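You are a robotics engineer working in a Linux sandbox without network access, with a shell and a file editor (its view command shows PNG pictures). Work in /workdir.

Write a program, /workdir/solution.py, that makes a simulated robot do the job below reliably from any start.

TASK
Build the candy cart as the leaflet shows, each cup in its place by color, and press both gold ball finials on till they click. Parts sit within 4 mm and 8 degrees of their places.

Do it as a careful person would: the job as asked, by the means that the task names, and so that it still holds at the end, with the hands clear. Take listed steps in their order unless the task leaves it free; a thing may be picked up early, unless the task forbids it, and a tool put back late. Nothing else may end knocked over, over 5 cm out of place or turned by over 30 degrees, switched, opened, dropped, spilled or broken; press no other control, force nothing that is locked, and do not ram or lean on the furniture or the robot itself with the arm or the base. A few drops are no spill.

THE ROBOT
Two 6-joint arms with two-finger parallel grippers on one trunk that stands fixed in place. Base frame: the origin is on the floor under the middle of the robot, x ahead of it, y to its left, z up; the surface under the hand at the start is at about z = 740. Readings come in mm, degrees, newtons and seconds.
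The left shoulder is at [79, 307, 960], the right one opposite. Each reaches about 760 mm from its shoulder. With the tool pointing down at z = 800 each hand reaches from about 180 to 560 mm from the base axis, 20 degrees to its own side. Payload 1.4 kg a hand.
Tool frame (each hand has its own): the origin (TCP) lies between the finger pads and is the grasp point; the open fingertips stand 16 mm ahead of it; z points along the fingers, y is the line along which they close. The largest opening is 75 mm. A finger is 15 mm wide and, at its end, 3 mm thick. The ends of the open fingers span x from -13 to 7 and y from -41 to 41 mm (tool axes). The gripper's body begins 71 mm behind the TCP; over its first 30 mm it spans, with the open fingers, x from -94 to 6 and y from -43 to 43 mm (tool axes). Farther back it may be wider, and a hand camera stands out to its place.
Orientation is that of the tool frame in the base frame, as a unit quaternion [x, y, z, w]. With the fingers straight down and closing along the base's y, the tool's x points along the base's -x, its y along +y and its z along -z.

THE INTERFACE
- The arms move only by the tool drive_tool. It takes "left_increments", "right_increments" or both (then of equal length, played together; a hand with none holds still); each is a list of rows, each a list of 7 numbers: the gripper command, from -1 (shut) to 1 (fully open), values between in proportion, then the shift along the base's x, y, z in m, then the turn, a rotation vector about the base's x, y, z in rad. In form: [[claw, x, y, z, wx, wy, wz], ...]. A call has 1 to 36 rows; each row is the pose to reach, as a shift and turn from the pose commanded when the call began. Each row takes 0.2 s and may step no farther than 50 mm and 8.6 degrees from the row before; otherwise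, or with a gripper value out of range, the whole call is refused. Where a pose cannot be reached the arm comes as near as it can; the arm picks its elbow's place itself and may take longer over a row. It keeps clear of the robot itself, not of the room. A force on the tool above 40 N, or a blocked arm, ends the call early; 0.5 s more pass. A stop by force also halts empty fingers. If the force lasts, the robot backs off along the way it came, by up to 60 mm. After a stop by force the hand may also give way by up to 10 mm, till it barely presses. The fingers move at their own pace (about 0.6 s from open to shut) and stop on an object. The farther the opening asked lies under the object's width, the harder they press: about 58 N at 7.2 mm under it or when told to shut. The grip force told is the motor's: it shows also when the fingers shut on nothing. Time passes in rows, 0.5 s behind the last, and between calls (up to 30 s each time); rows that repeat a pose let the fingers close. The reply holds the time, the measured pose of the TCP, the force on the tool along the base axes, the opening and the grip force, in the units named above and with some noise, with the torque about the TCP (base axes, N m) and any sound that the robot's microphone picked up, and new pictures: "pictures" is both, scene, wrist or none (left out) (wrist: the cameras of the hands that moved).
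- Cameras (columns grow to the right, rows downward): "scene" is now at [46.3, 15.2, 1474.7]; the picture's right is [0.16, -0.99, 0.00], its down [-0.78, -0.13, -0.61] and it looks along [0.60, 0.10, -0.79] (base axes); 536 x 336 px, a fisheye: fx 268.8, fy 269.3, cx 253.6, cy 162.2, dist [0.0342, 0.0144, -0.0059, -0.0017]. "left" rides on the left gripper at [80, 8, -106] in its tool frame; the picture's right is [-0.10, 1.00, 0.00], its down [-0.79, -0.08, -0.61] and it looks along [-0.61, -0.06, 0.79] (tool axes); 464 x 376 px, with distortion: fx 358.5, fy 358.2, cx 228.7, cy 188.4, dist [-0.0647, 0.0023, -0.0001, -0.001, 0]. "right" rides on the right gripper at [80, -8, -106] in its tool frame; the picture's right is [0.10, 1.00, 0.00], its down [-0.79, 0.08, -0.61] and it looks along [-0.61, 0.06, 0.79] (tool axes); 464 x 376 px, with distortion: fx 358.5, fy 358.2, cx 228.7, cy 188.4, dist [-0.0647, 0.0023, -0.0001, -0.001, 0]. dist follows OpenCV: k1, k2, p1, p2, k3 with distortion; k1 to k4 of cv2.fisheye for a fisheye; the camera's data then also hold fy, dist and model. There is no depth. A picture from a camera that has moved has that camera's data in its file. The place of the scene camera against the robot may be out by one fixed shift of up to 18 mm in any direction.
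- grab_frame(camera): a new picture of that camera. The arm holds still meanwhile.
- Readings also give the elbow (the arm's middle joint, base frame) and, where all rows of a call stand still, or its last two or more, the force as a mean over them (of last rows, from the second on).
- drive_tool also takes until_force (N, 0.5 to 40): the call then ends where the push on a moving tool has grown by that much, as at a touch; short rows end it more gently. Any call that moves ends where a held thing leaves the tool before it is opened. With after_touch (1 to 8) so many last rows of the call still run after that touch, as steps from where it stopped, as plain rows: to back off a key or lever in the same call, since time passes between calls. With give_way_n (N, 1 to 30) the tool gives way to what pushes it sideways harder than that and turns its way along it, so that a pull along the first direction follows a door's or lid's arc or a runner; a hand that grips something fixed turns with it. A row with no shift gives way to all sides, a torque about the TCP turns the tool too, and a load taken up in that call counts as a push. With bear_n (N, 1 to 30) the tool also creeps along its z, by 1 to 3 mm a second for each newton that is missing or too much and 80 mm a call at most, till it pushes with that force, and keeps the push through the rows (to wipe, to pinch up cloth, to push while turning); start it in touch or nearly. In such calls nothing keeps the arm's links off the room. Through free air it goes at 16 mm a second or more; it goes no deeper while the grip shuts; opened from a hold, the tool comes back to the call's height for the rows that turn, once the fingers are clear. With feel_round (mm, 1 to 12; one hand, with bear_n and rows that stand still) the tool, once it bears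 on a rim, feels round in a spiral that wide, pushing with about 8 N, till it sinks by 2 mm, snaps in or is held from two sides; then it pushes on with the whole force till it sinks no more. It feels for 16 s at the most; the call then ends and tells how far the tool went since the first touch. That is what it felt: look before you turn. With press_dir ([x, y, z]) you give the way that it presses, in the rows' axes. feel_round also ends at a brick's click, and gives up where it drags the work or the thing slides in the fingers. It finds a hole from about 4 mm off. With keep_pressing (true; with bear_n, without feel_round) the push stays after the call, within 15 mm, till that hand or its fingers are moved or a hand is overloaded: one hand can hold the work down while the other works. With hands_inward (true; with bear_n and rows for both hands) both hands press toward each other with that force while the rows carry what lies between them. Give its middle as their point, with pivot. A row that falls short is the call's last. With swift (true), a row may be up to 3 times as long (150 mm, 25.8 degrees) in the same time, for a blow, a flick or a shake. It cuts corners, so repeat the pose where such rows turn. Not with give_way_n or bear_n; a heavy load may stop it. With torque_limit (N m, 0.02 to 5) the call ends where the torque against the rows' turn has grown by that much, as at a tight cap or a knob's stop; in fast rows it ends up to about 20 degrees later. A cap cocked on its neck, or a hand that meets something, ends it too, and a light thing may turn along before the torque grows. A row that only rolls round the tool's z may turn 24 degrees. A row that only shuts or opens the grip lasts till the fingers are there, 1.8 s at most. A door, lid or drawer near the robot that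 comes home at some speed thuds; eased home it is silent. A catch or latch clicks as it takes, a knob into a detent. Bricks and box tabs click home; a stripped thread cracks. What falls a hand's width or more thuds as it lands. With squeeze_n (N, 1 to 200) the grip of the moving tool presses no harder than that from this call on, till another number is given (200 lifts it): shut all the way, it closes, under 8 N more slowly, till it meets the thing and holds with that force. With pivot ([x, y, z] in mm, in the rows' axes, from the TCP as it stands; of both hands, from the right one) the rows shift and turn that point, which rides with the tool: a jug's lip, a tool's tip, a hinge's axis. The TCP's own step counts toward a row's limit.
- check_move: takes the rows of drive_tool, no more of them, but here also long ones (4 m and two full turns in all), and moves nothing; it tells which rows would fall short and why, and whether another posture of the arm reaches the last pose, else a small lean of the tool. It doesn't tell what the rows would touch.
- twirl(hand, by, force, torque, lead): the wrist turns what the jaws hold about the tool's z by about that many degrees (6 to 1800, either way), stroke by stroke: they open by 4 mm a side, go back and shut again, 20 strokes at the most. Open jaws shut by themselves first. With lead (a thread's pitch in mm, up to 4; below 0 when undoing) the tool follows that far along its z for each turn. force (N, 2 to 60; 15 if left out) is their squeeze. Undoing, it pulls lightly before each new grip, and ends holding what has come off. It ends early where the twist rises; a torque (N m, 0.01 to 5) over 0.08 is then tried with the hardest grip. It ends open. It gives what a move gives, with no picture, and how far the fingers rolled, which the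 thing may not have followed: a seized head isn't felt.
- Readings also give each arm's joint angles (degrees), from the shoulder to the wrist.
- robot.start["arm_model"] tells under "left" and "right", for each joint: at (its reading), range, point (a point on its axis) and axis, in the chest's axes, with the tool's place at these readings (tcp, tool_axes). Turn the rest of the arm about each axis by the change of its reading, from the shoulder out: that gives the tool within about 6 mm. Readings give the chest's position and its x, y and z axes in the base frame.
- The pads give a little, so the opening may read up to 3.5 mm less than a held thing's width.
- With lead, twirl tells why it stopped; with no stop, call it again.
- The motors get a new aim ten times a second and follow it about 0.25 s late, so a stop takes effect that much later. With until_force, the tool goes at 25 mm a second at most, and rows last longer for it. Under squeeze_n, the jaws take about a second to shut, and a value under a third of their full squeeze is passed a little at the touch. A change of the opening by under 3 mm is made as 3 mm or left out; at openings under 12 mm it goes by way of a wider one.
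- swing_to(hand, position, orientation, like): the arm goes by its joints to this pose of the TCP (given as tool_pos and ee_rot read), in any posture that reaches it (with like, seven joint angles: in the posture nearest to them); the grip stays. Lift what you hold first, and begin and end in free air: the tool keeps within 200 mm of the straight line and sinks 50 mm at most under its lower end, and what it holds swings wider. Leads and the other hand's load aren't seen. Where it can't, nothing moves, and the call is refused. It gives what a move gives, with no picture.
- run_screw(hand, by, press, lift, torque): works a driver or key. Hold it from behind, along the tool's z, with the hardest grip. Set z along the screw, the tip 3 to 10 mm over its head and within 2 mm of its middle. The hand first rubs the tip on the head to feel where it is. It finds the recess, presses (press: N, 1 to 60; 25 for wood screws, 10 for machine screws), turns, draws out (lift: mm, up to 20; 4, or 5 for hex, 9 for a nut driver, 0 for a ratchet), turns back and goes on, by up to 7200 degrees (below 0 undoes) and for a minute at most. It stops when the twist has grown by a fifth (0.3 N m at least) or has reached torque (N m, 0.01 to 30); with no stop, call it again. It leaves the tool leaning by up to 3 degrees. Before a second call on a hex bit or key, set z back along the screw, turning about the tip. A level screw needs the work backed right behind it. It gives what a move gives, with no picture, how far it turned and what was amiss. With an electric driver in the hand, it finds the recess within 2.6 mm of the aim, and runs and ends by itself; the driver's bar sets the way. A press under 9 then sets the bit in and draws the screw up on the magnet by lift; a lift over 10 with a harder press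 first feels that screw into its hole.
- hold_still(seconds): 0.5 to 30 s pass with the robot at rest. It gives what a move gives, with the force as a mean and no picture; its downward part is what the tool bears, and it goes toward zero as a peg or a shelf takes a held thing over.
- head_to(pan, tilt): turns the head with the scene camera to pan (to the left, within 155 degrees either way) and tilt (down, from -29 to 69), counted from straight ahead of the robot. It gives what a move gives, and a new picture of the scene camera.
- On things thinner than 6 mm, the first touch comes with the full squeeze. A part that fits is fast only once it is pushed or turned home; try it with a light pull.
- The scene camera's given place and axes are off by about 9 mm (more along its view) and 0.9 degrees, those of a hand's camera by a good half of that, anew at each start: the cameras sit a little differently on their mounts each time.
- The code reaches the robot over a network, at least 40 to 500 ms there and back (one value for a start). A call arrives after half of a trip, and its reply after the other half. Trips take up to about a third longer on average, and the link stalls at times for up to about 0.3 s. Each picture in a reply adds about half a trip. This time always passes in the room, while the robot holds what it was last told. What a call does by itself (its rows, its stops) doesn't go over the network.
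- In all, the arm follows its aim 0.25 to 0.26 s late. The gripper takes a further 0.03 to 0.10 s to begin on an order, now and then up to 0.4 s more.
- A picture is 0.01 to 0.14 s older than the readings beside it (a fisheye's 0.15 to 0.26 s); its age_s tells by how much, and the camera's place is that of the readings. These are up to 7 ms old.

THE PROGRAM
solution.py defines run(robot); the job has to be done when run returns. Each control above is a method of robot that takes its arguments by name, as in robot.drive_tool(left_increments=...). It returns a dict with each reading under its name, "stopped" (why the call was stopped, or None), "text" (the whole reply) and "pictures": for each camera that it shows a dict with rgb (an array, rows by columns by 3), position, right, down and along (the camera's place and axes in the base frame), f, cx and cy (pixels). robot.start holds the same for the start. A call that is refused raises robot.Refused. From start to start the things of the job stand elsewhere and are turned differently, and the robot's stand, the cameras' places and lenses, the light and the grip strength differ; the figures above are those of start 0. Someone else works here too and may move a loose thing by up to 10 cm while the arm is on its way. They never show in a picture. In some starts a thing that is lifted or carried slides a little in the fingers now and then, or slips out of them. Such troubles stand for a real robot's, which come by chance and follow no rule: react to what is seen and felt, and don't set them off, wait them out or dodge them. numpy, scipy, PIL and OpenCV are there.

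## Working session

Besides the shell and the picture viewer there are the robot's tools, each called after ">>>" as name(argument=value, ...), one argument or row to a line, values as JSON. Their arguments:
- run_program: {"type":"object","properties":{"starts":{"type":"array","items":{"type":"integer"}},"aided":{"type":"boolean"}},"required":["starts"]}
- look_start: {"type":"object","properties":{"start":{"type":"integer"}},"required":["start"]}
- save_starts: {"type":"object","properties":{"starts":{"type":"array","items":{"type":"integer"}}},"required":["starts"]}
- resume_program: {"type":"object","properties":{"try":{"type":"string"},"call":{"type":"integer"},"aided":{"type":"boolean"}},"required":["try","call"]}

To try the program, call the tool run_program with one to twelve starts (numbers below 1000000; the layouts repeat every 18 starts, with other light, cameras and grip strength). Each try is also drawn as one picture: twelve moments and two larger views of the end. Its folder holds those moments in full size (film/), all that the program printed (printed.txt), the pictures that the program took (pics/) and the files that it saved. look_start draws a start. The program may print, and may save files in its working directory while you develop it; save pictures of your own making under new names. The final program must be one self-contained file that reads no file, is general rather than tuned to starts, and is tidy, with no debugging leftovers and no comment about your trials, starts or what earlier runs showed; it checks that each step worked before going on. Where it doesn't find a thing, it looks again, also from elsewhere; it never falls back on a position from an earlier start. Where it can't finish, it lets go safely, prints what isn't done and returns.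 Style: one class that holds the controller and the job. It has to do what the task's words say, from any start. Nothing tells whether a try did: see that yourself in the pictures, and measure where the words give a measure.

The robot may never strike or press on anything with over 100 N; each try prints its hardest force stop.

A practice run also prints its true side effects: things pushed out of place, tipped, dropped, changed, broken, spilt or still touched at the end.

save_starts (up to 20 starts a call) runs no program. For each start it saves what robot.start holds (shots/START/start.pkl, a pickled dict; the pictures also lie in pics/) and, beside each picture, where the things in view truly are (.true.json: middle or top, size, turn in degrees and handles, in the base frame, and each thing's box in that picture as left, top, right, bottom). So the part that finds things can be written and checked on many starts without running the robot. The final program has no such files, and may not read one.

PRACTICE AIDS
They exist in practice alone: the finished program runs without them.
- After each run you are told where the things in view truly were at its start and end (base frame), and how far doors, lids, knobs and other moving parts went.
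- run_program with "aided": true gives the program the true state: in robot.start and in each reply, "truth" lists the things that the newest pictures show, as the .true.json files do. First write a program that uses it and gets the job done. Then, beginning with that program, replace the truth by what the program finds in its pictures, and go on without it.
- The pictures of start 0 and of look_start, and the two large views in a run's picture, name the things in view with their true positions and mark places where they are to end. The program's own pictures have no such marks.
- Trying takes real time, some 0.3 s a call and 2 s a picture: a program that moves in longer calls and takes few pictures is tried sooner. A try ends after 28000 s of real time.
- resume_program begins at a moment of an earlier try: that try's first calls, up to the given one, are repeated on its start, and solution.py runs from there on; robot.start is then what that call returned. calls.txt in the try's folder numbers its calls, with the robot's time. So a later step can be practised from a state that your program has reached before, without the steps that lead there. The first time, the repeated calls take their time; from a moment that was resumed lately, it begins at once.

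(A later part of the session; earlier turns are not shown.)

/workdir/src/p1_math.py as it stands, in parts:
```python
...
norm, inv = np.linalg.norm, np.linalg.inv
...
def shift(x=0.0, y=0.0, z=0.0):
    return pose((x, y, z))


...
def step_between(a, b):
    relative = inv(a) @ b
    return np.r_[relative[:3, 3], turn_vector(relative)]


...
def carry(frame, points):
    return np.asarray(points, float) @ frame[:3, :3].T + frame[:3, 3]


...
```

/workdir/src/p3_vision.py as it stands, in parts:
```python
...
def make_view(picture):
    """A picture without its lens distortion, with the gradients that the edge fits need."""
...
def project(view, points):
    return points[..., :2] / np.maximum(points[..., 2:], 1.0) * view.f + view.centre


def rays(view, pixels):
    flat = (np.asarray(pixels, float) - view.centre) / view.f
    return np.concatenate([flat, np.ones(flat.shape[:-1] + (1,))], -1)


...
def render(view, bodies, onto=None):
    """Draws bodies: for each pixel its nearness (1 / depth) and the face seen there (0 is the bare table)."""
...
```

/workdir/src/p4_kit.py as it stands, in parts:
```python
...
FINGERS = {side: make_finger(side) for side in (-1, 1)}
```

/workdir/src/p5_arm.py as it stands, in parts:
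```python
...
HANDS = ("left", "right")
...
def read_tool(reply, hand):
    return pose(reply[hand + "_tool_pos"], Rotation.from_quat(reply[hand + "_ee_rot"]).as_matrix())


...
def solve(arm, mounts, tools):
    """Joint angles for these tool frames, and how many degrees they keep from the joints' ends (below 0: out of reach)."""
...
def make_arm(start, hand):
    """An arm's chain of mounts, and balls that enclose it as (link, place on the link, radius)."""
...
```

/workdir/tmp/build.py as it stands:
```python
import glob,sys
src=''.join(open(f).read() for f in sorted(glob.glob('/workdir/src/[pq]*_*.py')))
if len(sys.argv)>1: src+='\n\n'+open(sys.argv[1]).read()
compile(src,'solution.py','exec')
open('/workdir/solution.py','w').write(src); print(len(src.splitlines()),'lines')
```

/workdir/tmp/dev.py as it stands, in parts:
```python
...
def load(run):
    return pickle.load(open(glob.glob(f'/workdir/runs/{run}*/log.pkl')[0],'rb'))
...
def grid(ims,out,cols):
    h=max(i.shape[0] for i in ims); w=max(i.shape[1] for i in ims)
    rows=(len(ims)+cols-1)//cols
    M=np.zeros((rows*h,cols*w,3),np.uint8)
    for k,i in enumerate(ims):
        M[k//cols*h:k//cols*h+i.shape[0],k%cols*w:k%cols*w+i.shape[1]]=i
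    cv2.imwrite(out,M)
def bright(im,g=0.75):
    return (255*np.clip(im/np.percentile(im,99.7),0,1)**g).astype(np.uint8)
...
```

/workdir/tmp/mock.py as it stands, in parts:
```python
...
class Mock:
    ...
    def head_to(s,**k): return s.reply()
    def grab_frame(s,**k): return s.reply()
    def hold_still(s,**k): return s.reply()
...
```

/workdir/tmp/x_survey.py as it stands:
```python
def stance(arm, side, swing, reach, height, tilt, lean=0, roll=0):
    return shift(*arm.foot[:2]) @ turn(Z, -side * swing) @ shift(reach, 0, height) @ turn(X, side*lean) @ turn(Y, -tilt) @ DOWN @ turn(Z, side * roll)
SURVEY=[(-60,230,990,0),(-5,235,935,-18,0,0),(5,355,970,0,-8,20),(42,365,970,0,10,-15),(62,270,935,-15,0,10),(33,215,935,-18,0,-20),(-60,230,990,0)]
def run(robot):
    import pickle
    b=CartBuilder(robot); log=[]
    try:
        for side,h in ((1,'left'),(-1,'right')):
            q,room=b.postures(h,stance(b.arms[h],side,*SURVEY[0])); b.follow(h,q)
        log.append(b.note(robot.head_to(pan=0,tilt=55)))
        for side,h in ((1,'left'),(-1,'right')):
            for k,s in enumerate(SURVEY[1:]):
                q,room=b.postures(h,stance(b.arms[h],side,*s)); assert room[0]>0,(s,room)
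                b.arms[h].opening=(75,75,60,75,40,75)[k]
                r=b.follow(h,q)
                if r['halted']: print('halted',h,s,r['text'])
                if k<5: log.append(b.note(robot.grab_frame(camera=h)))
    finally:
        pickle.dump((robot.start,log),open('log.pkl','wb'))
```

>>> run_program(
  starts=[0,1,2,3,4,5,6,7,8],
  aided=true,
)

```text
start 0: the program crashed; ended at 10 s after 5 calls; force stops 0; side effects: none; picture: runs/014_start0/film.png
truly, at the start (base frame, mm): plywood cart deck middle [369.0, 17.0, 784.0], turned -103.0 degrees; pink cart wheel middle [245.0, 357.0, 791.0], turned -90.0 degrees; white scalloped rail middle [305.0, 305.0, 765.0], turned -90.0 degrees; white cart upright middle [430.0, 350.0, 817.0], turned -90.0 degrees; pink cart wheel middle [245.0, 253.0, 791.0], turned -90.0 degrees; white scalloped rail middle [365.0, 305.0, 765.0], turned -90.0 degrees; white cart upright middle [430.0, 260.0, 817.0], turned -90.0 degrees; teal candy cup middle [408.0, -195.0, 757.0], turned -49.0 degrees; orange candy cup middle [380.0, -367.0, 757.0], turned -97.0 degrees; purple candy cup middle [329.0, -220.0, 757.0], turned 15.0 degrees; striped canopy middle [573.0, -253.0, 759.0], turned -75.0 degrees; candy chalkboard middle [235.0, -237.0, 784.0], turned -90.0 degrees; cart handle middle [225.0, 70.0, 761.0], turned 0.0 degrees; gold ball finial middle [246.0, -349.0, 751.0], turned -81.0 degrees; gold ball finial middle [269.0, -411.0, 751.0], turned -25.0 degrees; striped paper balloon middle [430.0, 675.0, 813.0], turned -90.0 degrees
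truly, at the end (base frame, mm): plywood cart deck middle [369.0, 17.0, 784.0], turned -103.0 degrees; pink cart wheel middle [245.0, 357.0, 791.0], turned -90.0 degrees; white scalloped rail middle [305.0, 305.0, 765.0], turned -90.0 degrees; white cart upright middle [430.0, 350.0, 817.0], turned -90.0 degrees; pink cart wheel middle [245.0, 253.0, 791.0], turned -90.0 degrees; white scalloped rail middle [365.0, 305.0, 765.0], turned -90.0 degrees; white cart upright middle [430.0, 260.0, 817.0], turned -90.0 degrees; teal candy cup middle [408.0, -195.0, 757.0], turned -49.0 degrees; orange candy cup middle [380.0, -367.0, 757.0], turned -97.0 degrees; purple candy cup middle [329.0, -220.0, 757.0], turned 15.0 degrees; striped canopy middle [573.0, -253.0, 759.0], turned -75.0 degrees; candy chalkboard middle [235.0, -237.0, 784.0], turned -90.0 degrees; cart handle middle [225.0, 70.0, 761.0], turned 0.0 degrees; gold ball finial middle [246.0, -349.0, 751.0], turned -81.0 degrees; gold ball finial middle [269.0, -411.0, 751.0], turned -25.0 degrees; white bearing disc middle [235.0, -695.0, 744.0], turned -90.0 degrees
Traceback (most recent call last):
  File "solution.py", line 856, in run
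    if k<5: log.append(b.note(robot.grab_frame(camera=h)))
                       ~~~~~~^^^^^^^^^^^^^^^^^^^^^^^^^^^^
  File "solution.py", line 776, in note
    posture = solve(arm, arm.mounts, read_tool(reply, hand))[0][0]
                                     ~~~~~~~~~^^^^^^^^^^^^^
  File "solution.py", line 586, in read_tool
    return pose(reply[hand + "_tool_pos"], Rotation.from_quat(reply[hand + "_ee_rot"]).as_matrix())
                ~~~~~^^^^^^^^^^^^^^^^^^^^
KeyError: 'left_tool_pos'

start 1: the program crashed; ended at 10 s after 5 calls; force stops 0; side effects: none; picture: runs/014_start1/film.png
truly, at the start (base frame, mm): plywood cart deck middle [393.0, 106.0, 784.0], turned -91.0 degrees; pink cart wheel middle [295.0, 407.0, 791.0], turned -90.0 degrees; white scalloped rail middle [355.0, 355.0, 765.0], turned -90.0 degrees; white cart upright middle [480.0, 400.0, 817.0], turned -90.0 degrees; pink cart wheel middle [295.0, 303.0, 791.0], turned -90.0 degrees; gold axle pin middle [277.0, -374.0, 754.0], turned -107.0 degrees; white scalloped rail middle [415.0, 355.0, 765.0], turned -90.0 degrees; white cart upright middle [480.0, 310.0, 817.0], turned -90.0 degrees; teal candy cup middle [454.0, -96.0, 757.0], turned 171.0 degrees; orange candy cup middle [345.0, -407.0, 757.0], turned -4.0 degrees; purple candy cup middle [385.0, -152.0, 757.0], turned 66.0 degrees; striped canopy middle [489.0, -258.0, 759.0], turned -90.0 degrees; candy chalkboard middle [285.0, -187.0, 784.0], turned -90.0 degrees; cart handle middle [275.0, 120.0, 761.0], turned 0.0 degrees; gold ball finial middle [264.0, -280.0, 751.0], turned 135.0 degrees; gold ball finial middle [390.0, -308.0, 751.0], turned 133.0 degrees
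truly, at the end (base frame, mm): plywood cart deck middle [393.0, 106.0, 784.0], turned -91.0 degrees; pink cart wheel middle [295.0, 407.0, 791.0], turned -90.0 degrees; white scalloped rail middle [355.0, 355.0, 765.0], turned -90.0 degrees; white cart upright middle [480.0, 400.0, 817.0], turned -90.0 degrees; pink cart wheel middle [295.0, 303.0, 791.0], turned -90.0 degrees; gold axle pin middle [277.0, -374.0, 754.0], turned -107.0 degrees; white scalloped rail middle [415.0, 355.0, 765.0], turned -90.0 degrees; white cart upright middle [480.0, 310.0, 817.0], turned -90.0 degrees; teal candy cup middle [454.0, -96.0, 757.0], turned 171.0 degrees; orange candy cup middle [345.0, -407.0, 757.0], turned -4.0 degrees; purple candy cup middle [385.0, -152.0, 757.0], turned 66.0 degrees; striped canopy middle [489.0, -258.0, 759.0], turned -90.0 degrees; candy chalkboard middle [285.0, -187.0, 784.0], turned -90.0 degrees; cart handle middle [275.0, 120.0, 761.0], turned 0.0 degrees; gold ball finial middle [264.0, -280.0, 751.0], turned 135.0 degrees; gold ball finial middle [390.0, -308.0, 751.0], turned 133.0 degrees
Traceback (most recent call last):
  File "solution.py", line 856, in run
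    if k<5: log.append(b.note(robot.grab_frame(camera=h)))
                       ~~~~~~^^^^^^^^^^^^^^^^^^^^^^^^^^^^
  File "solution.py", line 776, in note
    posture = solve(arm, arm.mounts, read_tool(reply, hand))[0][0]
                                     ~~~~~~~~~^^^^^^^^^^^^^
  File "solution.py", line 586, in read_tool
    return pose(reply[hand + "_tool_pos"], Rotation.from_quat(reply[hand + "_ee_rot"]).as_matrix())
                ~~~~~^^^^^^^^^^^^^^^^^^^^
KeyError: 'left_tool_pos'

start 2: the program crashed; ended at 11 s after 5 calls; force stops 0; side effects: none; picture: runs/014_start2/film.png
truly, at the start (base frame, mm): plywood cart deck middle [651.0, 12.0, 784.0], turned 94.0 degrees; pink cart wheel middle [395.0, 357.0, 791.0], turned -90.0 degrees; gold axle pin middle [539.0, 68.0, 754.0], turned 94.0 degrees; white scalloped rail middle [455.0, 305.0, 765.0], turned -90.0 degrees; white cart upright middle [580.0, 350.0, 817.0], turned -90.0 degrees; pink cart wheel middle [395.0, 253.0, 791.0], turned -90.0 degrees; white scalloped rail middle [515.0, 305.0, 765.0], turned -90.0 degrees; white cart upright middle [580.0, 260.0, 817.0], turned -90.0 degrees; teal candy cup middle [427.0, -162.0, 757.0], turned -14.0 degrees; orange candy cup middle [514.0, -409.0, 757.0], turned -120.0 degrees; purple candy cup middle [667.0, -198.0, 757.0], turned 81.0 degrees; striped canopy middle [762.0, -320.0, 759.0], turned -176.0 degrees; candy chalkboard middle [385.0, -237.0, 784.0], turned -90.0 degrees; cart handle middle [375.0, 70.0, 761.0], turned 0.0 degrees; gold ball finial middle [437.0, -305.0, 751.0], turned 79.0 degrees; gold ball finial middle [382.0, -484.0, 751.0], turned 129.0 degrees
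truly, at the end (base frame, mm): plywood cart deck middle [651.0, 12.0, 784.0], turned 94.0 degrees; pink cart wheel middle [395.0, 357.0, 791.0], turned -90.0 degrees; white scalloped rail middle [455.0, 305.0, 765.0], turned -90.0 degrees; white cart upright middle [580.0, 350.0, 817.0], turned -90.0 degrees; pink cart wheel middle [395.0, 253.0, 791.0], turned -90.0 degrees; white scalloped rail middle [515.0, 305.0, 765.0], turned -90.0 degrees; white cart upright middle [580.0, 260.0, 817.0], turned -90.0 degrees; teal candy cup middle [427.0, -162.0, 757.0], turned -14.0 degrees; orange candy cup middle [514.0, -409.0, 757.0], turned -120.0 degrees; purple candy cup middle [667.0, -198.0, 757.0], turned 81.0 degrees; striped canopy middle [762.0, -320.0, 759.0], turned -176.0 degrees; candy chalkboard middle [385.0, -237.0, 784.0], turned -90.0 degrees; cart handle middle [375.0, 70.0, 761.0], turned 0.0 degrees; gold ball finial middle [437.0, -305.0, 751.0], turned 79.0 degrees; gold ball finial middle [382.0, -484.0, 751.0], turned 129.0 degrees; white bearing disc middle [385.0, -695.0, 744.0], turned -90.0 degrees
Traceback (most recent call last):
  File "solution.py", line 856, in run
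    if k<5: log.append(b.note(robot.grab_frame(camera=h)))
                       ~~~~~~^^^^^^^^^^^^^^^^^^^^^^^^^^^^
  File "solution.py", line 776, in note
    posture = solve(arm, arm.mounts, read_tool(reply, hand))[0][0]
                                     ~~~~~~~~~^^^^^^^^^^^^^
  File "solution.py", line 586, in read_tool
    return pose(reply[hand + "_tool_pos"], Rotation.from_quat(reply[hand + "_ee_rot"]).as_matrix())
                ~~~~~^^^^^^^^^^^^^^^^^^^^
KeyError: 'left_tool_pos'

start 3: the program crashed; ended at 10 s after 5 calls; force stops 0; side effects: none; picture: runs/014_start3/film.png
truly, at the start (base frame, mm): plywood cart deck middle [502.0, 118.0, 784.0], turned -98.0 degrees; pink cart wheel middle [345.0, 407.0, 791.0], turned -90.0 degrees; white scalloped rail middle [405.0, 355.0, 765.0], turned -90.0 degrees; white cart upright middle [530.0, 400.0, 817.0], turned -90.0 degrees; pink cart wheel middle [345.0, 303.0, 791.0], turned -90.0 degrees; gold axle pin middle [286.0, -51.0, 754.0], turned 48.0 degrees; white scalloped rail middle [465.0, 355.0, 765.0], turned -90.0 degrees; white cart upright middle [530.0, 310.0, 817.0], turned -90.0 degrees; teal candy cup middle [402.0, -229.0, 757.0], turned -174.0 degrees; orange candy cup middle [476.0, -344.0, 757.0], turned 80.0 degrees; purple candy cup middle [407.0, -62.0, 757.0], turned 97.0 degrees; striped canopy middle [556.0, -175.0, 759.0], turned 91.0 degrees; candy chalkboard middle [335.0, -187.0, 784.0], turned -90.0 degrees; cart handle middle [325.0, 120.0, 761.0], turned 0.0 degrees; gold ball finial middle [363.0, -290.0, 751.0], turned 41.0 degrees; gold ball finial middle [313.0, -348.0, 751.0], turned 1.0 degrees
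truly, at the end (base frame, mm): plywood cart deck middle [502.0, 118.0, 784.0], turned -98.0 degrees; pink cart wheel middle [345.0, 407.0, 791.0], turned -90.0 degrees; white scalloped rail middle [405.0, 355.0, 765.0], turned -90.0 degrees; white cart upright middle [530.0, 400.0, 817.0], turned -90.0 degrees; pink cart wheel middle [345.0, 303.0, 791.0], turned -90.0 degrees; white scalloped rail middle [465.0, 355.0, 765.0], turned -90.0 degrees; white cart upright middle [530.0, 310.0, 817.0], turned -90.0 degrees; teal candy cup middle [402.0, -229.0, 757.0], turned -174.0 degrees; orange candy cup middle [476.0, -344.0, 757.0], turned 80.0 degrees; purple candy cup middle [407.0, -62.0, 757.0], turned 97.0 degrees; striped canopy middle [556.0, -175.0, 759.0], turned 91.0 degrees; candy chalkboard middle [335.0, -187.0, 784.0], turned -90.0 degrees; cart handle middle [325.0, 120.0, 761.0], turned 0.0 degrees; gold ball finial middle [363.0, -290.0, 751.0], turned 41.0 degrees; gold ball finial middle [313.0, -348.0, 751.0], turned 1.0 degrees; white bearing disc middle [335.0, -645.0, 744.0], turned -90.0 degrees
Traceback (most recent call last):
  File "solution.py", line 856, in run
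    if k<5: log.append(b.note(robot.grab_frame(camera=h)))
                       ~~~~~~^^^^^^^^^^^^^^^^^^^^^^^^^^^^
  File "solution.py", line 776, in note
    posture = solve(arm, arm.mounts, read_tool(reply, hand))[0][0]
                                     ~~~~~~~~~^^^^^^^^^^^^^
  File "solution.py", line 586, in read_tool
    return pose(reply[hand + "_tool_pos"], Rotation.from_quat(reply[hand + "_ee_rot"]).as_matrix())
                ~~~~~^^^^^^^^^^^^^^^^^^^^
KeyError: 'left_tool_pos'

start 4: the program crashed; ended at 11 s after 5 calls; force stops 0; side effects: none; picture: runs/014_start4/film.png
truly, at the start (base frame, mm): plywood cart deck middle [500.0, 157.0, 784.0], turned -90.0 degrees; pink cart wheel middle [345.0, 457.0, 791.0], turned -90.0 degrees; gold axle pin middle [598.0, -44.0, 754.0], turned 90.0 degrees; white scalloped rail middle [405.0, 405.0, 765.0], turned -90.0 degrees; white cart upright middle [530.0, 450.0, 817.0], turned -90.0 degrees; pink cart wheel middle [345.0, 353.0, 791.0], turned -90.0 degrees; gold axle pin middle [366.0, 125.0, 754.0], turned -94.0 degrees; white scalloped rail middle [465.0, 405.0, 765.0], turned -90.0 degrees; white cart upright middle [530.0, 360.0, 817.0], turned -90.0 degrees; teal candy cup middle [381.0, -216.0, 757.0], turned 129.0 degrees; orange candy cup middle [394.0, -353.0, 757.0], turned -144.0 degrees; purple candy cup middle [473.0, -27.0, 757.0], turned 33.0 degrees; striped canopy middle [525.0, -199.0, 759.0], turned -92.0 degrees; candy chalkboard middle [335.0, -137.0, 784.0], turned -90.0 degrees; cart handle middle [325.0, 170.0, 761.0], turned 0.0 degrees; gold ball finial middle [292.0, -238.0, 751.0], turned -135.0 degrees
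truly, at the end (base frame, mm): plywood cart deck middle [500.0, 157.0, 784.0], turned -90.0 degrees; pink cart wheel middle [345.0, 457.0, 791.0], turned -90.0 degrees; white scalloped rail middle [405.0, 405.0, 765.0], turned -90.0 degrees; pink cart wheel middle [345.0, 353.0, 791.0], turned -90.0 degrees; gold axle pin middle [366.0, 125.0, 754.0], turned -94.0 degrees; white scalloped rail middle [465.0, 405.0, 765.0], turned -90.0 degrees; white cart upright middle [530.0, 360.0, 817.0], turned -90.0 degrees; teal candy cup middle [381.0, -216.0, 757.0], turned 129.0 degrees; orange candy cup middle [394.0, -353.0, 757.0], turned -144.0 degrees; purple candy cup middle [473.0, -27.0, 757.0], turned 33.0 degrees; striped canopy middle [525.0, -199.0, 759.0], turned -92.0 degrees; candy chalkboard middle [335.0, -137.0, 784.0], turned -90.0 degrees; cart handle middle [325.0, 170.0, 761.0], turned 0.0 degrees; gold ball finial middle [292.0, -238.0, 751.0], turned -135.0 degrees; gold ball finial middle [308.0, -360.0, 751.0], turned -91.0 degrees; white bearing disc middle [335.0, -595.0, 744.0], turned -90.0 degrees
Traceback (most recent call last):
  File "solution.py", line 856, in run
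    if k<5: log.append(b.note(robot.grab_frame(camera=h)))
                       ~~~~~~^^^^^^^^^^^^^^^^^^^^^^^^^^^^
  File "solution.py", line 776, in note
    posture = solve(arm, arm.mounts, read_tool(reply, hand))[0][0]
                                     ~~~~~~~~~^^^^^^^^^^^^^
  File "solution.py", line 586, in read_tool
    return pose(reply[hand + "_tool_pos"], Rotation.from_quat(reply[hand + "_ee_rot"]).as_matrix())
                ~~~~~^^^^^^^^^^^^^^^^^^^^
KeyError: 'left_tool_pos'

start 5: the program crashed; ended at 11 s after 5 calls; force stops 0; side effects: none; picture: runs/014_start5/film.png
truly, at the start (base frame, mm): plywood cart deck middle [514.0, 76.0, 784.0], turned 95.0 degrees; pink cart wheel middle [345.0, 357.0, 791.0], turned -90.0 degrees; gold axle pin middle [443.0, -410.0, 754.0], turned -1.0 degrees; white scalloped rail middle [405.0, 305.0, 765.0], turned -90.0 degrees; white cart upright middle [530.0, 350.0, 817.0], turned -90.0 degrees; pink cart wheel middle [345.0, 253.0, 791.0], turned -90.0 degrees; gold axle pin middle [439.0, -108.0, 754.0], turned 94.0 degrees; white scalloped rail middle [465.0, 305.0, 765.0], turned -90.0 degrees; teal candy cup middle [400.0, -207.0, 757.0], turned 79.0 degrees; orange candy cup middle [451.0, -287.0, 757.0], turned 16.0 degrees; purple candy cup middle [491.0, -194.0, 757.0], turned 1.0 degrees; striped canopy middle [590.0, -282.0, 759.0], turned 90.0 degrees; candy chalkboard middle [335.0, -237.0, 784.0], turned -90.0 degrees; cart handle middle [325.0, 70.0, 761.0], turned 0.0 degrees; gold ball finial middle [302.0, -321.0, 751.0], turned -78.0 degrees; gold ball finial middle [301.0, -470.0, 751.0], turned 46.0 degrees
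truly, at the end (base frame, mm): plywood cart deck middle [514.0, 76.0, 784.0], turned 95.0 degrees; pink cart wheel middle [345.0, 357.0, 791.0], turned -90.0 degrees; white scalloped rail middle [405.0, 305.0, 765.0], turned -90.0 degrees; white cart upright middle [530.0, 350.0, 817.0], turned -90.0 degrees; pink cart wheel middle [345.0, 253.0, 791.0], turned -90.0 degrees; white scalloped rail middle [465.0, 305.0, 765.0], turned -90.0 degrees; white cart upright middle [530.0, 260.0, 817.0], turned -90.0 degrees; teal candy cup middle [400.0, -207.0, 757.0], turned 79.0 degrees; orange candy cup middle [451.0, -287.0, 757.0], turned 16.0 degrees; purple candy cup middle [491.0, -194.0, 757.0], turned 1.0 degrees; striped canopy middle [590.0, -282.0, 759.0], turned 90.0 degrees; candy chalkboard middle [335.0, -237.0, 784.0], turned -90.0 degrees; cart handle middle [325.0, 70.0, 761.0], turned 0.0 degrees; gold ball finial middle [302.0, -321.0, 751.0], turned -78.0 degrees; gold ball finial middle [301.0, -470.0, 751.0], turned 46.0 degrees; white bearing disc middle [335.0, -695.0, 744.0], turned -90.0 degrees
Traceback (most recent call last):
  File "solution.py", line 856, in run
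    if k<5: log.append(b.note(robot.grab_frame(camera=h)))
                       ~~~~~~^^^^^^^^^^^^^^^^^^^^^^^^^^^^
  File "solution.py", line 776, in note
    posture = solve(arm, arm.mounts, read_tool(reply, hand))[0][0]
                                     ~~~~~~~~~^^^^^^^^^^^^^
  File "solution.py", line 586, in read_tool
    return pose(reply[hand + "_tool_pos"], Rotation.from_quat(reply[hand + "_ee_rot"]).as_matrix())
                ~~~~~^^^^^^^^^^^^^^^^^^^^
KeyError: 'left_tool_pos'

start 6: the program crashed; ended at 10 s after 5 calls; force stops 0; side effects: none; picture: runs/014_start6/film.png
truly, at the start (base frame, mm): plywood cart deck middle [527.0, 103.0, 784.0], turned 112.0 degrees; pink cart wheel middle [345.0, 407.0, 791.0], turned -90.0 degrees; white scalloped rail middle [405.0, 355.0, 765.0], turned -90.0 degrees; white cart upright middle [530.0, 400.0, 817.0], turned -90.0 degrees; pink cart wheel middle [345.0, 303.0, 791.0], turned -90.0 degrees; white scalloped rail middle [465.0, 355.0, 765.0], turned -90.0 degrees; white cart upright middle [530.0, 310.0, 817.0], turned -90.0 degrees; teal candy cup middle [460.0, -206.0, 757.0], turned -98.0 degrees; orange candy cup middle [319.0, -354.0, 757.0], turned 97.0 degrees; purple candy cup middle [416.0, -131.0, 757.0], turned -53.0 degrees; striped canopy middle [722.0, -284.0, 759.0], turned -32.0 degrees; candy chalkboard middle [335.0, -187.0, 784.0], turned -90.0 degrees; cart handle middle [325.0, 120.0, 761.0], turned 0.0 degrees; gold ball finial middle [456.0, -262.0, 751.0], turned 10.0 degrees; gold ball finial middle [351.0, -248.0, 751.0], turned -45.0 degrees; white bearing disc middle [335.0, -645.0, 744.0], turned -90.0 degrees
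truly, at the end (base frame, mm): plywood cart deck middle [527.0, 103.0, 784.0], turned 112.0 degrees; pink cart wheel middle [345.0, 407.0, 791.0], turned -90.0 degrees; white scalloped rail middle [405.0, 355.0, 765.0], turned -90.0 degrees; white cart upright middle [530.0, 400.0, 817.0], turned -90.0 degrees; pink cart wheel middle [345.0, 303.0, 791.0], turned -90.0 degrees; white scalloped rail middle [465.0, 355.0, 765.0], turned -90.0 degrees; white cart upright middle [530.0, 310.0, 817.0], turned -90.0 degrees; teal candy cup middle [460.0, -206.0, 757.0], turned -98.0 degrees; orange candy cup middle [319.0, -354.0, 757.0], turned 97.0 degrees; purple candy cup middle [416.0, -131.0, 757.0], turned -53.0 degrees; striped canopy middle [722.0, -284.0, 759.0], turned -32.0 degrees; candy chalkboard middle [335.0, -187.0, 784.0], turned -90.0 degrees; cart handle middle [325.0, 120.0, 761.0], turned 0.0 degrees; gold ball finial middle [456.0, -262.0, 751.0], turned 10.0 degrees; gold ball finial middle [351.0, -248.0, 751.0], turned -45.0 degrees; white bearing disc middle [335.0, -645.0, 744.0], turned -90.0 degrees
Traceback (most recent call last):
  File "solution.py", line 856, in run
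    if k<5: log.append(b.note(robot.grab_frame(camera=h)))
                       ~~~~~~^^^^^^^^^^^^^^^^^^^^^^^^^^^^
  File "solution.py", line 776, in note
    posture = solve(arm, arm.mounts, read_tool(reply, hand))[0][0]
                                     ~~~~~~~~~^^^^^^^^^^^^^
  File "solution.py", line 586, in read_tool
    return pose(reply[hand + "_tool_pos"], Rotation.from_quat(reply[hand + "_ee_rot"]).as_matrix())
                ~~~~~^^^^^^^^^^^^^^^^^^^^
KeyError: 'left_tool_pos'

start 7: the program crashed; ended at 10 s after 5 calls; force stops 0; side effects: none; picture: runs/014_start7/film.png
truly, at the start (base frame, mm): plywood cart deck middle [510.0, 89.0, 784.0], turned -86.0 degrees; pink cart wheel middle [345.0, 407.0, 791.0], turned -90.0 degrees; gold axle pin middle [452.0, -128.0, 754.0], turned -169.0 degrees; white scalloped rail middle [405.0, 355.0, 765.0], turned -90.0 degrees; white cart upright middle [530.0, 400.0, 817.0], turned -90.0 degrees; pink cart wheel middle [345.0, 303.0, 791.0], turned -90.0 degrees; gold axle pin middle [482.0, -110.0, 754.0], turned 104.0 degrees; white scalloped rail middle [465.0, 355.0, 765.0], turned -90.0 degrees; white cart upright middle [530.0, 310.0, 817.0], turned -90.0 degrees; teal candy cup middle [438.0, -204.0, 757.0], turned -152.0 degrees; orange candy cup middle [473.0, -351.0, 757.0], turned -58.0 degrees; purple candy cup middle [312.0, -11.0, 757.0], turned 85.0 degrees; striped canopy middle [606.0, -246.0, 759.0], turned -80.0 degrees; candy chalkboard middle [335.0, -187.0, 784.0], turned -90.0 degrees; cart handle middle [325.0, 120.0, 761.0], turned 0.0 degrees; gold ball finial middle [290.0, -193.0, 751.0], turned -108.0 degrees
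truly, at the end (base frame, mm): plywood cart deck middle [510.0, 89.0, 784.0], turned -86.0 degrees; pink cart wheel middle [345.0, 407.0, 791.0], turned -90.0 degrees; white scalloped rail middle [405.0, 355.0, 765.0], turned -90.0 degrees; white cart upright middle [530.0, 400.0, 817.0], turned -90.0 degrees; pink cart wheel middle [345.0, 303.0, 791.0], turned -90.0 degrees; white scalloped rail middle [465.0, 355.0, 765.0], turned -90.0 degrees; white cart upright middle [530.0, 310.0, 817.0], turned -90.0 degrees; teal candy cup middle [438.0, -204.0, 757.0], turned -152.0 degrees; orange candy cup middle [473.0, -351.0, 757.0], turned -58.0 degrees; purple candy cup middle [312.0, -11.0, 757.0], turned 85.0 degrees; striped canopy middle [606.0, -246.0, 759.0], turned -80.0 degrees; candy chalkboard middle [335.0, -187.0, 784.0], turned -90.0 degrees; cart handle middle [325.0, 120.0, 761.0], turned 0.0 degrees; gold ball finial middle [290.0, -193.0, 751.0], turned -108.0 degrees; gold ball finial middle [379.0, -352.0, 751.0], turned 99.0 degrees; white bearing disc middle [335.0, -645.0, 744.0], turned -90.0 degrees
Traceback (most recent call last):
  File "solution.py", line 856, in run
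    if k<5: log.append(b.note(robot.grab_frame(camera=h)))
                       ~~~~~~^^^^^^^^^^^^^^^^^^^^^^^^^^^^
  File "solution.py", line 776, in note
    posture = solve(arm, arm.mounts, read_tool(reply, hand))[0][0]
                                     ~~~~~~~~~^^^^^^^^^^^^^
  File "solution.py", line 586, in read_tool
    return pose(reply[hand + "_tool_pos"], Rotation.from_quat(reply[hand + "_ee_rot"]).as_matrix())
                ~~~~~^^^^^^^^^^^^^^^^^^^^
KeyError: 'left_tool_pos'

start 8: the program crashed; ended at 11 s after 5 calls; force stops 0; side effects: none; picture: runs/014_start8/film.png
truly, at the start (base frame, mm): plywood cart deck middle [557.0, 121.0, 784.0], turned 99.0 degrees; pink cart wheel middle [395.0, 407.0, 791.0], turned -90.0 degrees; white scalloped rail middle [455.0, 355.0, 765.0], turned -90.0 degrees; white cart upright middle [580.0, 400.0, 817.0], turned -90.0 degrees; pink cart wheel middle [395.0, 303.0, 791.0], turned -90.0 degrees; gold axle pin middle [354.0, -347.0, 754.0], turned 47.0 degrees; white scalloped rail middle [515.0, 355.0, 765.0], turned -90.0 degrees; white cart upright middle [580.0, 310.0, 817.0], turned -90.0 degrees; teal candy cup middle [450.0, -255.0, 757.0], turned -80.0 degrees; orange candy cup middle [465.0, -377.0, 757.0], turned 107.0 degrees; purple candy cup middle [552.0, -118.0, 757.0], turned -99.0 degrees; striped canopy middle [684.0, -286.0, 759.0], turned -33.0 degrees; candy chalkboard middle [385.0, -187.0, 784.0], turned -90.0 degrees; cart handle middle [375.0, 120.0, 761.0], turned 0.0 degrees; gold ball finial middle [476.0, -178.0, 751.0], turned -58.0 degrees; gold ball finial middle [397.0, -298.0, 751.0], turned 176.0 degrees
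truly, at the end (base frame, mm): plywood cart deck middle [557.0, 121.0, 784.0], turned 99.0 degrees; pink cart wheel middle [395.0, 407.0, 791.0], turned -90.0 degrees; white scalloped rail middle [455.0, 355.0, 765.0], turned -90.0 degrees; white cart upright middle [580.0, 400.0, 817.0], turned -90.0 degrees; pink cart wheel middle [395.0, 303.0, 791.0], turned -90.0 degrees; white scalloped rail middle [515.0, 355.0, 765.0], turned -90.0 degrees; white cart upright middle [580.0, 310.0, 817.0], turned -90.0 degrees; teal candy cup middle [450.0, -255.0, 757.0], turned -80.0 degrees; orange candy cup middle [465.0, -377.0, 757.0], turned 107.0 degrees; purple candy cup middle [552.0, -118.0, 757.0], turned -99.0 degrees; striped canopy middle [684.0, -286.0, 759.0], turned -33.0 degrees; candy chalkboard middle [385.0, -187.0, 784.0], turned -90.0 degrees; cart handle middle [375.0, 120.0, 761.0], turned 0.0 degrees; gold ball finial middle [476.0, -178.0, 751.0], turned -58.0 degrees; gold ball finial middle [397.0, -298.0, 751.0], turned 176.0 degrees; white bearing disc middle [385.0, -645.0, 744.0], turned -90.0 degrees
Traceback (most recent call last):
  File "solution.py", line 856, in run
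    if k<5: log.append(b.note(robot.grab_frame(camera=h)))
                       ~~~~~~^^^^^^^^^^^^^^^^^^^^^^^^^^^^
  File "solution.py", line 776, in note
    posture = solve(arm, arm.mounts, read_tool(reply, hand))[0][0]
                                     ~~~~~~~~~^^^^^^^^^^^^^
  File "solution.py", line 586, in read_tool
    return pose(reply[hand + "_tool_pos"], Rotation.from_quat(reply[hand + "_ee_rot"]).as_matrix())
                ~~~~~^^^^^^^^^^^^^^^^^^^^
KeyError: 'left_tool_pos'
```

```bash
cd /workdir/tmp; sed -i 's/if k<5: log.append(b.note(robot.grab_frame(camera=h)))/if k<5: log.append({**r,**robot.grab_frame(camera=h)})/' x_survey.py; sed -i "s/def grab_frame(s,\*\*k): return s.reply()/def grab_frame(s,**k): return {'pictures':{},'stopped':None,'text':''}/" mock.py; python3 build.py x_survey.py; python3 mock.py 0; rm -rf log.pkl ../runs/014*
```

```text
858 lines
0 15 133
```

>>> run_program(
  starts=[0],
  aided=true,
)

```text
start 0: the program ran to its end; ended at 39 s after 25 calls; force stops 0; side effects: none; picture: runs/015_start0/film.png
truly, at the start (base frame, mm): plywood cart deck middle [369.0, 17.0, 784.0], turned -103.0 degrees; pink cart wheel middle [245.0, 357.0, 791.0], turned -90.0 degrees; white scalloped rail middle [305.0, 305.0, 765.0], turned -90.0 degrees; white cart upright middle [430.0, 350.0, 817.0], turned -90.0 degrees; pink cart wheel middle [245.0, 253.0, 791.0], turned -90.0 degrees; white scalloped rail middle [365.0, 305.0, 765.0], turned -90.0 degrees; white cart upright middle [430.0, 260.0, 817.0], turned -90.0 degrees; teal candy cup middle [408.0, -195.0, 757.0], turned -49.0 degrees; orange candy cup middle [380.0, -367.0, 757.0], turned -97.0 degrees; purple candy cup middle [329.0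, -220.0, 757.0], turned 15.0 degrees; striped canopy middle [573.0, -253.0, 759.0], turned -75.0 degrees; candy chalkboard middle [235.0, -237.0, 784.0], turned -90.0 degrees; cart handle middle [225.0, 70.0, 761.0], turned 0.0 degrees; gold ball finial middle [246.0, -349.0, 751.0], turned -81.0 degrees; gold ball finial middle [269.0, -411.0, 751.0], turned -25.0 degrees; striped paper balloon middle [430.0, 675.0, 813.0], turned -90.0 degrees
truly, at the end (base frame, mm): plywood cart deck middle [369.0, 17.0, 784.0], turned -103.0 degrees; pink cart wheel middle [245.0, 357.0, 791.0], turned -90.0 degrees; white scalloped rail middle [305.0, 305.0, 765.0], turned -90.0 degrees; white cart upright middle [430.0, 350.0, 817.0], turned -90.0 degrees; pink cart wheel middle [245.0, 253.0, 791.0], turned -90.0 degrees; white scalloped rail middle [365.0, 305.0, 765.0], turned -90.0 degrees; white cart upright middle [430.0, 260.0, 817.0], turned -90.0 degrees; teal candy cup middle [408.0, -195.0, 757.0], turned -49.0 degrees; orange candy cup middle [380.0, -367.0, 757.0], turned -97.0 degrees; purple candy cup middle [329.0, -220.0, 757.0], turned 15.0 degrees; striped canopy middle [573.0, -253.0, 759.0], turned -75.0 degrees; candy chalkboard middle [235.0, -237.0, 784.0], turned -90.0 degrees; cart handle middle [225.0, 70.0, 761.0], turned 0.0 degrees; gold ball finial middle [246.0, -349.0, 751.0], turned -81.0 degrees; gold ball finial middle [269.0, -411.0, 751.0], turned -25.0 degrees; white bearing disc middle [235.0, -695.0, 744.0], turned -90.0 degrees
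```

```bash
cd /workdir/tmp; cat > t.py <<'E'
from dev import *
st,log=load('015_start0'); ims=[]; names={}
for r in log:
    for c,p in r['pictures'].items():
        im=bright(p['rgb'].astype(np.float32))[...,::-1]
        ims.append(im if c=='scene' else im[::-1,::-1])
        if c!='scene':
            a=make_arm(st,c); m0=inv(read_tool(st,c))@make_view(st['pictures'][c]).frame
            print(c,step_between(read_tool(r,c)@m0,make_view(p).frame)*[1,1,1,57.3,57.3,57.3],p['age_s'],r[c+'_width'])
    for t in r.get('truth',[]): names[(t['name'],tuple(t['centre']))]=1
print(list(names)); print([k for k in log[1]]); print(log[1]['truth'][:1])
grid(ims,'a.png',4)
E
python3 t.py
```

```text
left [-0.56  0.1   0.28  0.04  0.09  0.07] 0.033 75.0
left [ 0.08 -0.51  0.1  -0.14 -0.05  0.12] 0.047 75.0
left [-0.33 -0.58 -0.   -0.03  0.04  0.03] 0.044 60.0
left [-0.61 -0.64 -0.11  0.04  0.14 -0.06] 0.043 75.0
left [-0.48  0.02  0.18  0.05  0.11 -0.05] 0.048 40.0
right [-0.12  0.18  0.32  0.05  0.09 -0.13] 0.032 75.0
right [ 0.05 -0.27  0.13 -0.1  -0.08 -0.13] 0.036 75.0
right [-0.17  0.16 -0.27  0.06 -0.03 -0.12] 0.043 60.0
right [ 1.26 -0.2   0.42 -0.04 -0.15 -0.16] 0.029 75.0
right [-0.24  0.17  0.06  0.12 -0.01 -0.1 ] 0.019 40.0
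[('plywood cart deck', (369.0, 17.0, 784.0)), ('pink cart wheel', (245.0, 357.0, 791.0)), ('white scalloped rail', (305.0, 305.0, 765.0)), ('white cart upright', (430.0, 350.0, 817.0)), ('pink cart wheel', (245.0, 253.0, 791.0)), ('white scalloped rail', (365.0, 305.0, 765.0)), ('white cart upright', (430.0, 260.0, 817.0)), ('teal candy cup', (408.0, -195.0, 757.0)), ('orange candy cup', (380.0, -367.0, 757.0)), ('purple candy cup', (329.0, -220.0, 757.0)), ('striped canopy', (573.0, -253.0, 759.0)), ('candy chalkboard', (235.0, -237.0, 784.0)), ('cart handle', (225.0, 70.0, 761.0)), ('gold ball finial', (246.0, -349.0, 751.0)), ('gold ball finial', (269.0, -411.0, 751.0)), ('white bearing disc', (235.0, -695.0, 744.0)), ('leaflet', (620.0, 122.0, 873.0)), ('gold axle pin', (195.0, -232.0, 754.0)), ('gold axle pin', (203.0, -125.0, 754.0)), ('white balloon collar', (280.0, 695.0, 749.0))]
['stopped', 'text', 't', 'left_tool_pos', 'left_ee_rot', 'left_ft_force', 'left_wrist_torque', 'left_width', 'left_grip_force', 'left_joint angles', 'left_elbow', 'right_tool_pos', 'right_ee_rot', 'right_ft_force', 'right_wrist_torque', 'right_width', 'right_grip_force', 'right_joint angles', 'right_elbow', "left joints allow a turn about the tool's z of", 'chest position', 'chest axes', 'head pan, tilt', 'truth', 'pictures', 'halted', 'taken']
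[{'name': 'plywood cart deck', 'centre': [369.0, 17.0, 784.0], 'size': [260.0, 164.0, 88.0], 'yaw': -103.0, 'tilt': 0, 'foot_top_z': [740.0, 828.0]}]
```

View /workdir/tmp/a.png

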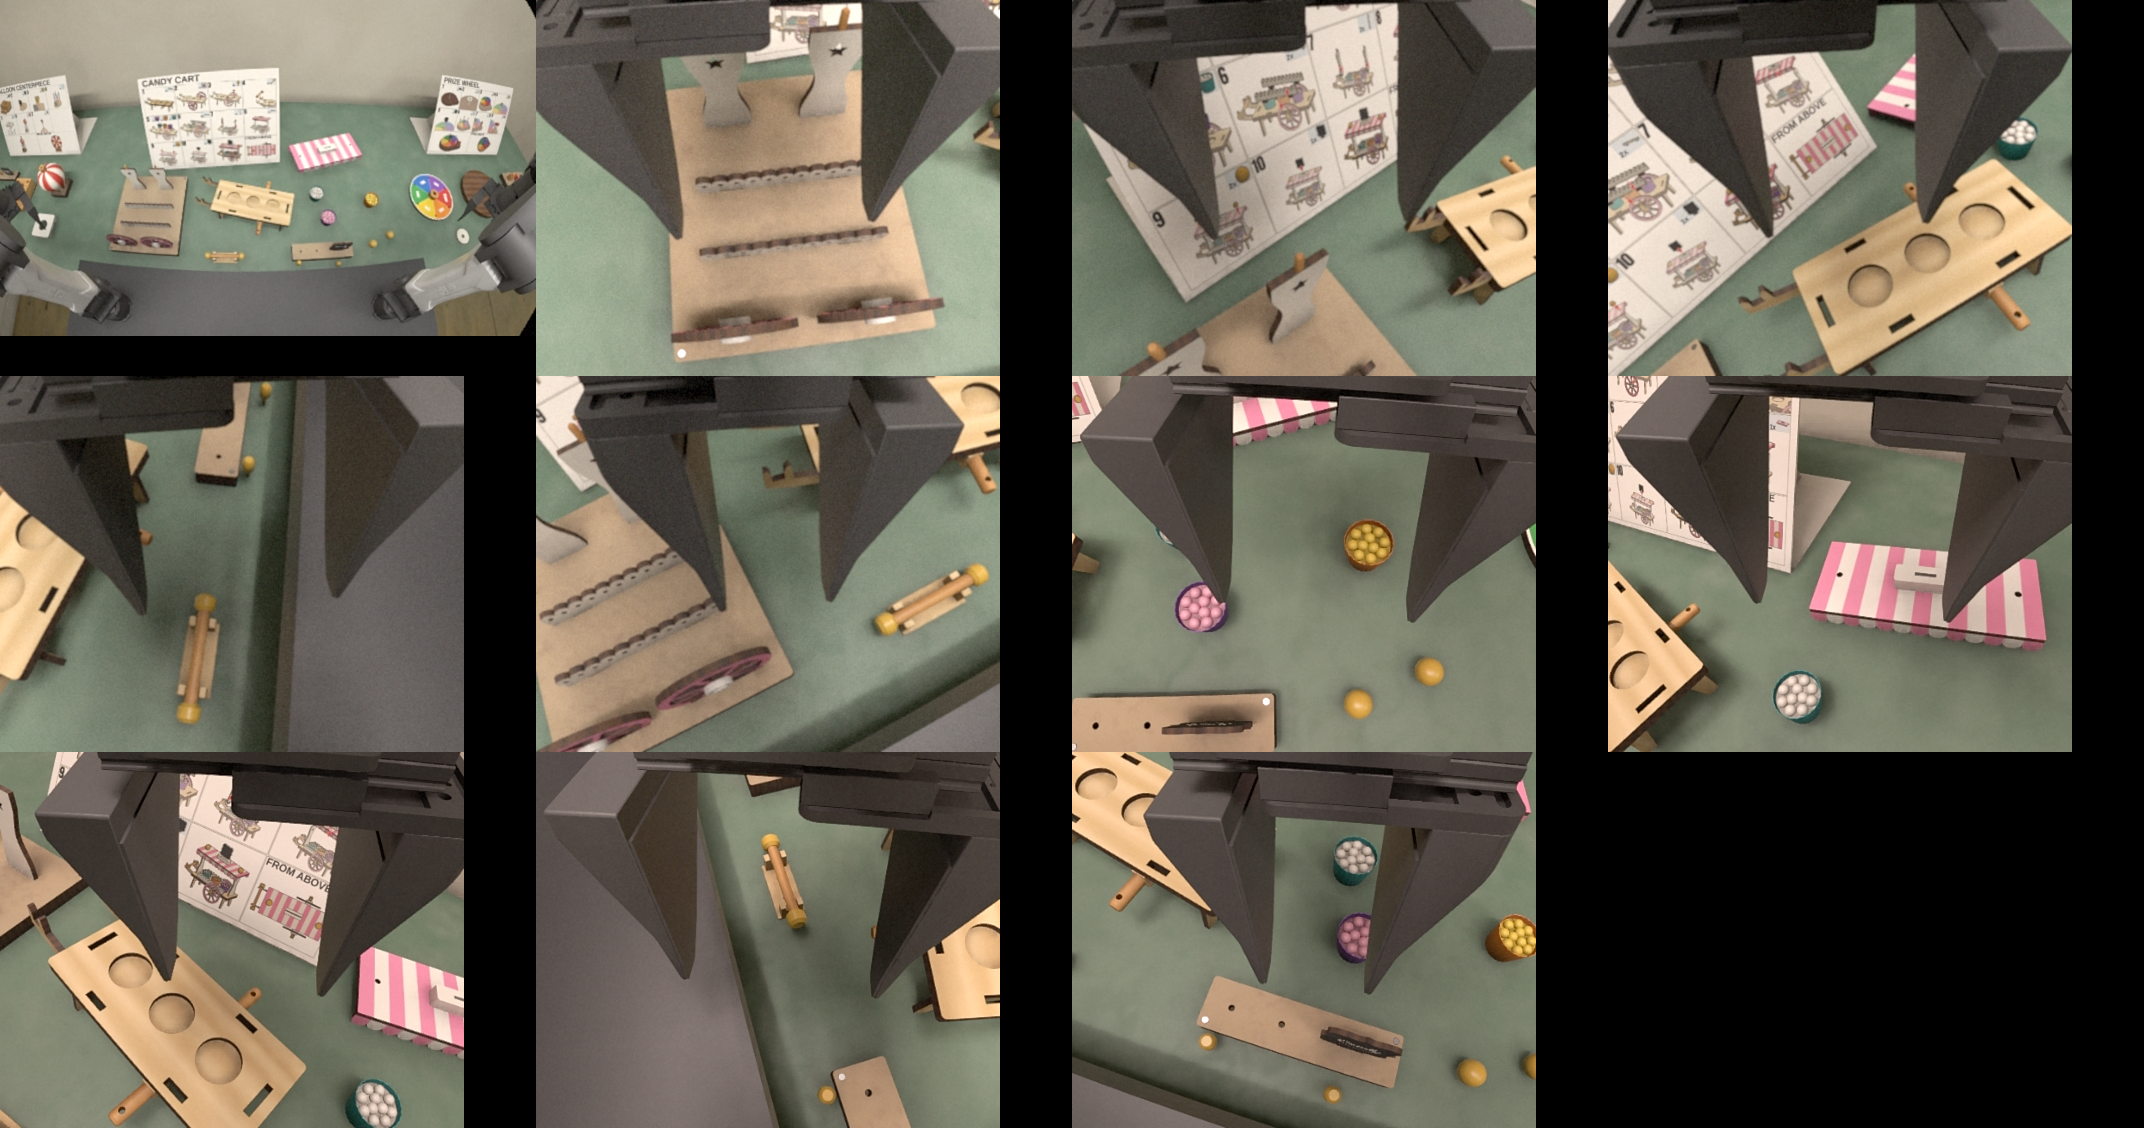

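```bash
cd /workdir/tmp; cat > t.py <<'E'
from dev import *
exec(open('x_survey.py').read())
st,log=load('015_start0')
xs,ys=np.meshgrid(np.arange(850,150,-5),np.arange(600,-600,-5),indexing='ij'); P=np.stack([xs,ys,np.full(xs.shape,755)],-1).reshape(-1,3)
def cover(S):
    n=np.zeros(len(P))
    for side,h in ((1,'left'),(-1,'right')):
        a=make_arm(st,h); v=make_view(st['pictures'][h]); C=inv(read_tool(st,h))@v.frame
        d=render(v,[(FINGERS[s],inv(C)@shift(y=37.5*s)) for s in (1,-1)]); ok=v.valid&(d.near==0); ok[-70:]=0; ok=cv2.erode(ok.astype(np.uint8),np.ones((17,17)),borderValue=0)>0
        for s in S[h]:
            T=stance(a,side,*s); print(h,s,solve(a,a.mounts,T)[1],(T@C)[:3,3]); Q=carry(inv(T@C),P); uv=project(v,Q).astype(int); ins=(uv>=0).all(1)&(uv<v.size).all(1)
            uv=np.clip(uv,0,v.size-1); n+=ins&ok[uv[:,1],uv[:,0]]&(Q[:,2]<520)
    im=cv2.applyColorMap((np.minimum(n,4)*63).astype(np.uint8).reshape(xs.shape),cv2.COLORMAP_VIRIDIS); im=cv2.resize(im,None,fx=4,fy=4,interpolation=0)
    cv2.rectangle(im,(int((600-130)*.8),int((850-700)*.8)),(int((600+490)*.8),int((850-190)*.8)),(0,0,255),1)
    return im
S1={'left':[(-5,260,935,-15,0,0),(10,370,970,0,-8,20),(42,390,960,0,10,-15),(66,290,935,-12,0,10),(36,230,935,-18,0,-10)],
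'right':[(-22,220,935,-18,0,10),(-5,380,960,0,-8,20),(22,420,950,3,0,-20),(50,400,960,0,10,10),(62,270,935,-15,0,10),(20,220,935,-18,0,-20)]}
grid([cover({h:SURVEY[1:-1] for h in HANDS}),cover(S1)],'a.png',2)
# mount plate edge: intersect the edge seen in scene picture with that in hand pictures
v=make_view(log[0]['pictures']['scene']); cv2.imwrite('b.png',cv2.resize(bright(v.image)[280:,150:700,::-1],None,fx=2,fy=2))
for k in (4,9):
    w=make_view(list(log[k]['pictures'].values())[0]); 
    for z in (860,880,900):
        pass
for px in ((270,365),(600,365)):
    r=v.frame[:3,:3]@rays(v,px); print(px,[ (v.frame[:3,3]+r*(z-v.frame[2,3])/r[2]).round() for z in (840,860,880)])
E
python3 t.py
```

```text
left (-5, 235, 935, -18, 0, 0) [7.45] [ 251.17  325.49 1060.65]
left (5, 355, 970, 0, -8, 20) [7.45] [ 346.82  324.83 1070.49]
left (42, 365, 970, 0, 10, -15) [5.81] [ 252.4    85.89 1072.67]
left (62, 270, 935, -15, 0, 10) [7.25] [ 184.58  113.06 1057.56]
left (33, 215, 935, -18, 0, -20) [8.74] [ 195.9   189.24 1060.08]
right (-5, 235, 935, -18, 0, 0) [7.46] [ 250.15 -324.44 1060.81]
right (5, 355, 970, 0, -8, 20) [7.46] [ 345.61 -324.36 1070.34]
right (42, 365, 970, 0, 10, -15) [5.82] [ 251.22  -85.51 1072.36]
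right (62, 270, 935, -15, 0, 10) [7.26] [ 183.71 -113.51 1057.69]
right (33, 215, 935, -18, 0, -20) [8.75] [ 194.72 -188.55 1060.16]
left (-5, 260, 935, -15, 0, 0) [8.13] [ 269.58  327.1  1058.26]
left (10, 370, 970, 0, -8, 20) [5.35] [ 362.65  297.14 1070.49]
left (42, 390, 960, 0, 10, -15) [4.02] [ 270.97   69.16 1062.67]
left (66, 290, 935, -12, 0, 10) [8.34] [ 176.77   92.36 1054.97]
left (36, 230, 935, -18, 0, -10) [7.81] [ 208.46  185.74 1060.73]
right (-22, 220, 935, -18, 0, 10) [8.48] [ 217.85 -387.06 1060.01]
right (-5, 380, 960, 0, -8, 20) [6.2] [ 361.91 -375.76 1060.34]
right (22, 420, 950, 3, 0, -20) [5.95] [ 364.51 -155.28 1052.  ]
right (50, 400, 960, 0, 10, 10) [1.73] [ 269.55  -54.74 1068.4 ]
right (62, 270, 935, -15, 0, 10) [7.26] [ 183.71 -113.51 1057.69]
right (20, 220, 935, -18, 0, -20) [8.46] [ 220.99 -220.   1060.16]
(270, 365) [array([179., 261., 840.]), array([175., 252., 860.]), array([170., 244., 880.])]
(600, 365) [array([ 180., -374.,  840.]), array([ 175., -362.,  860.]), array([ 171., -350.,  880.])]
```

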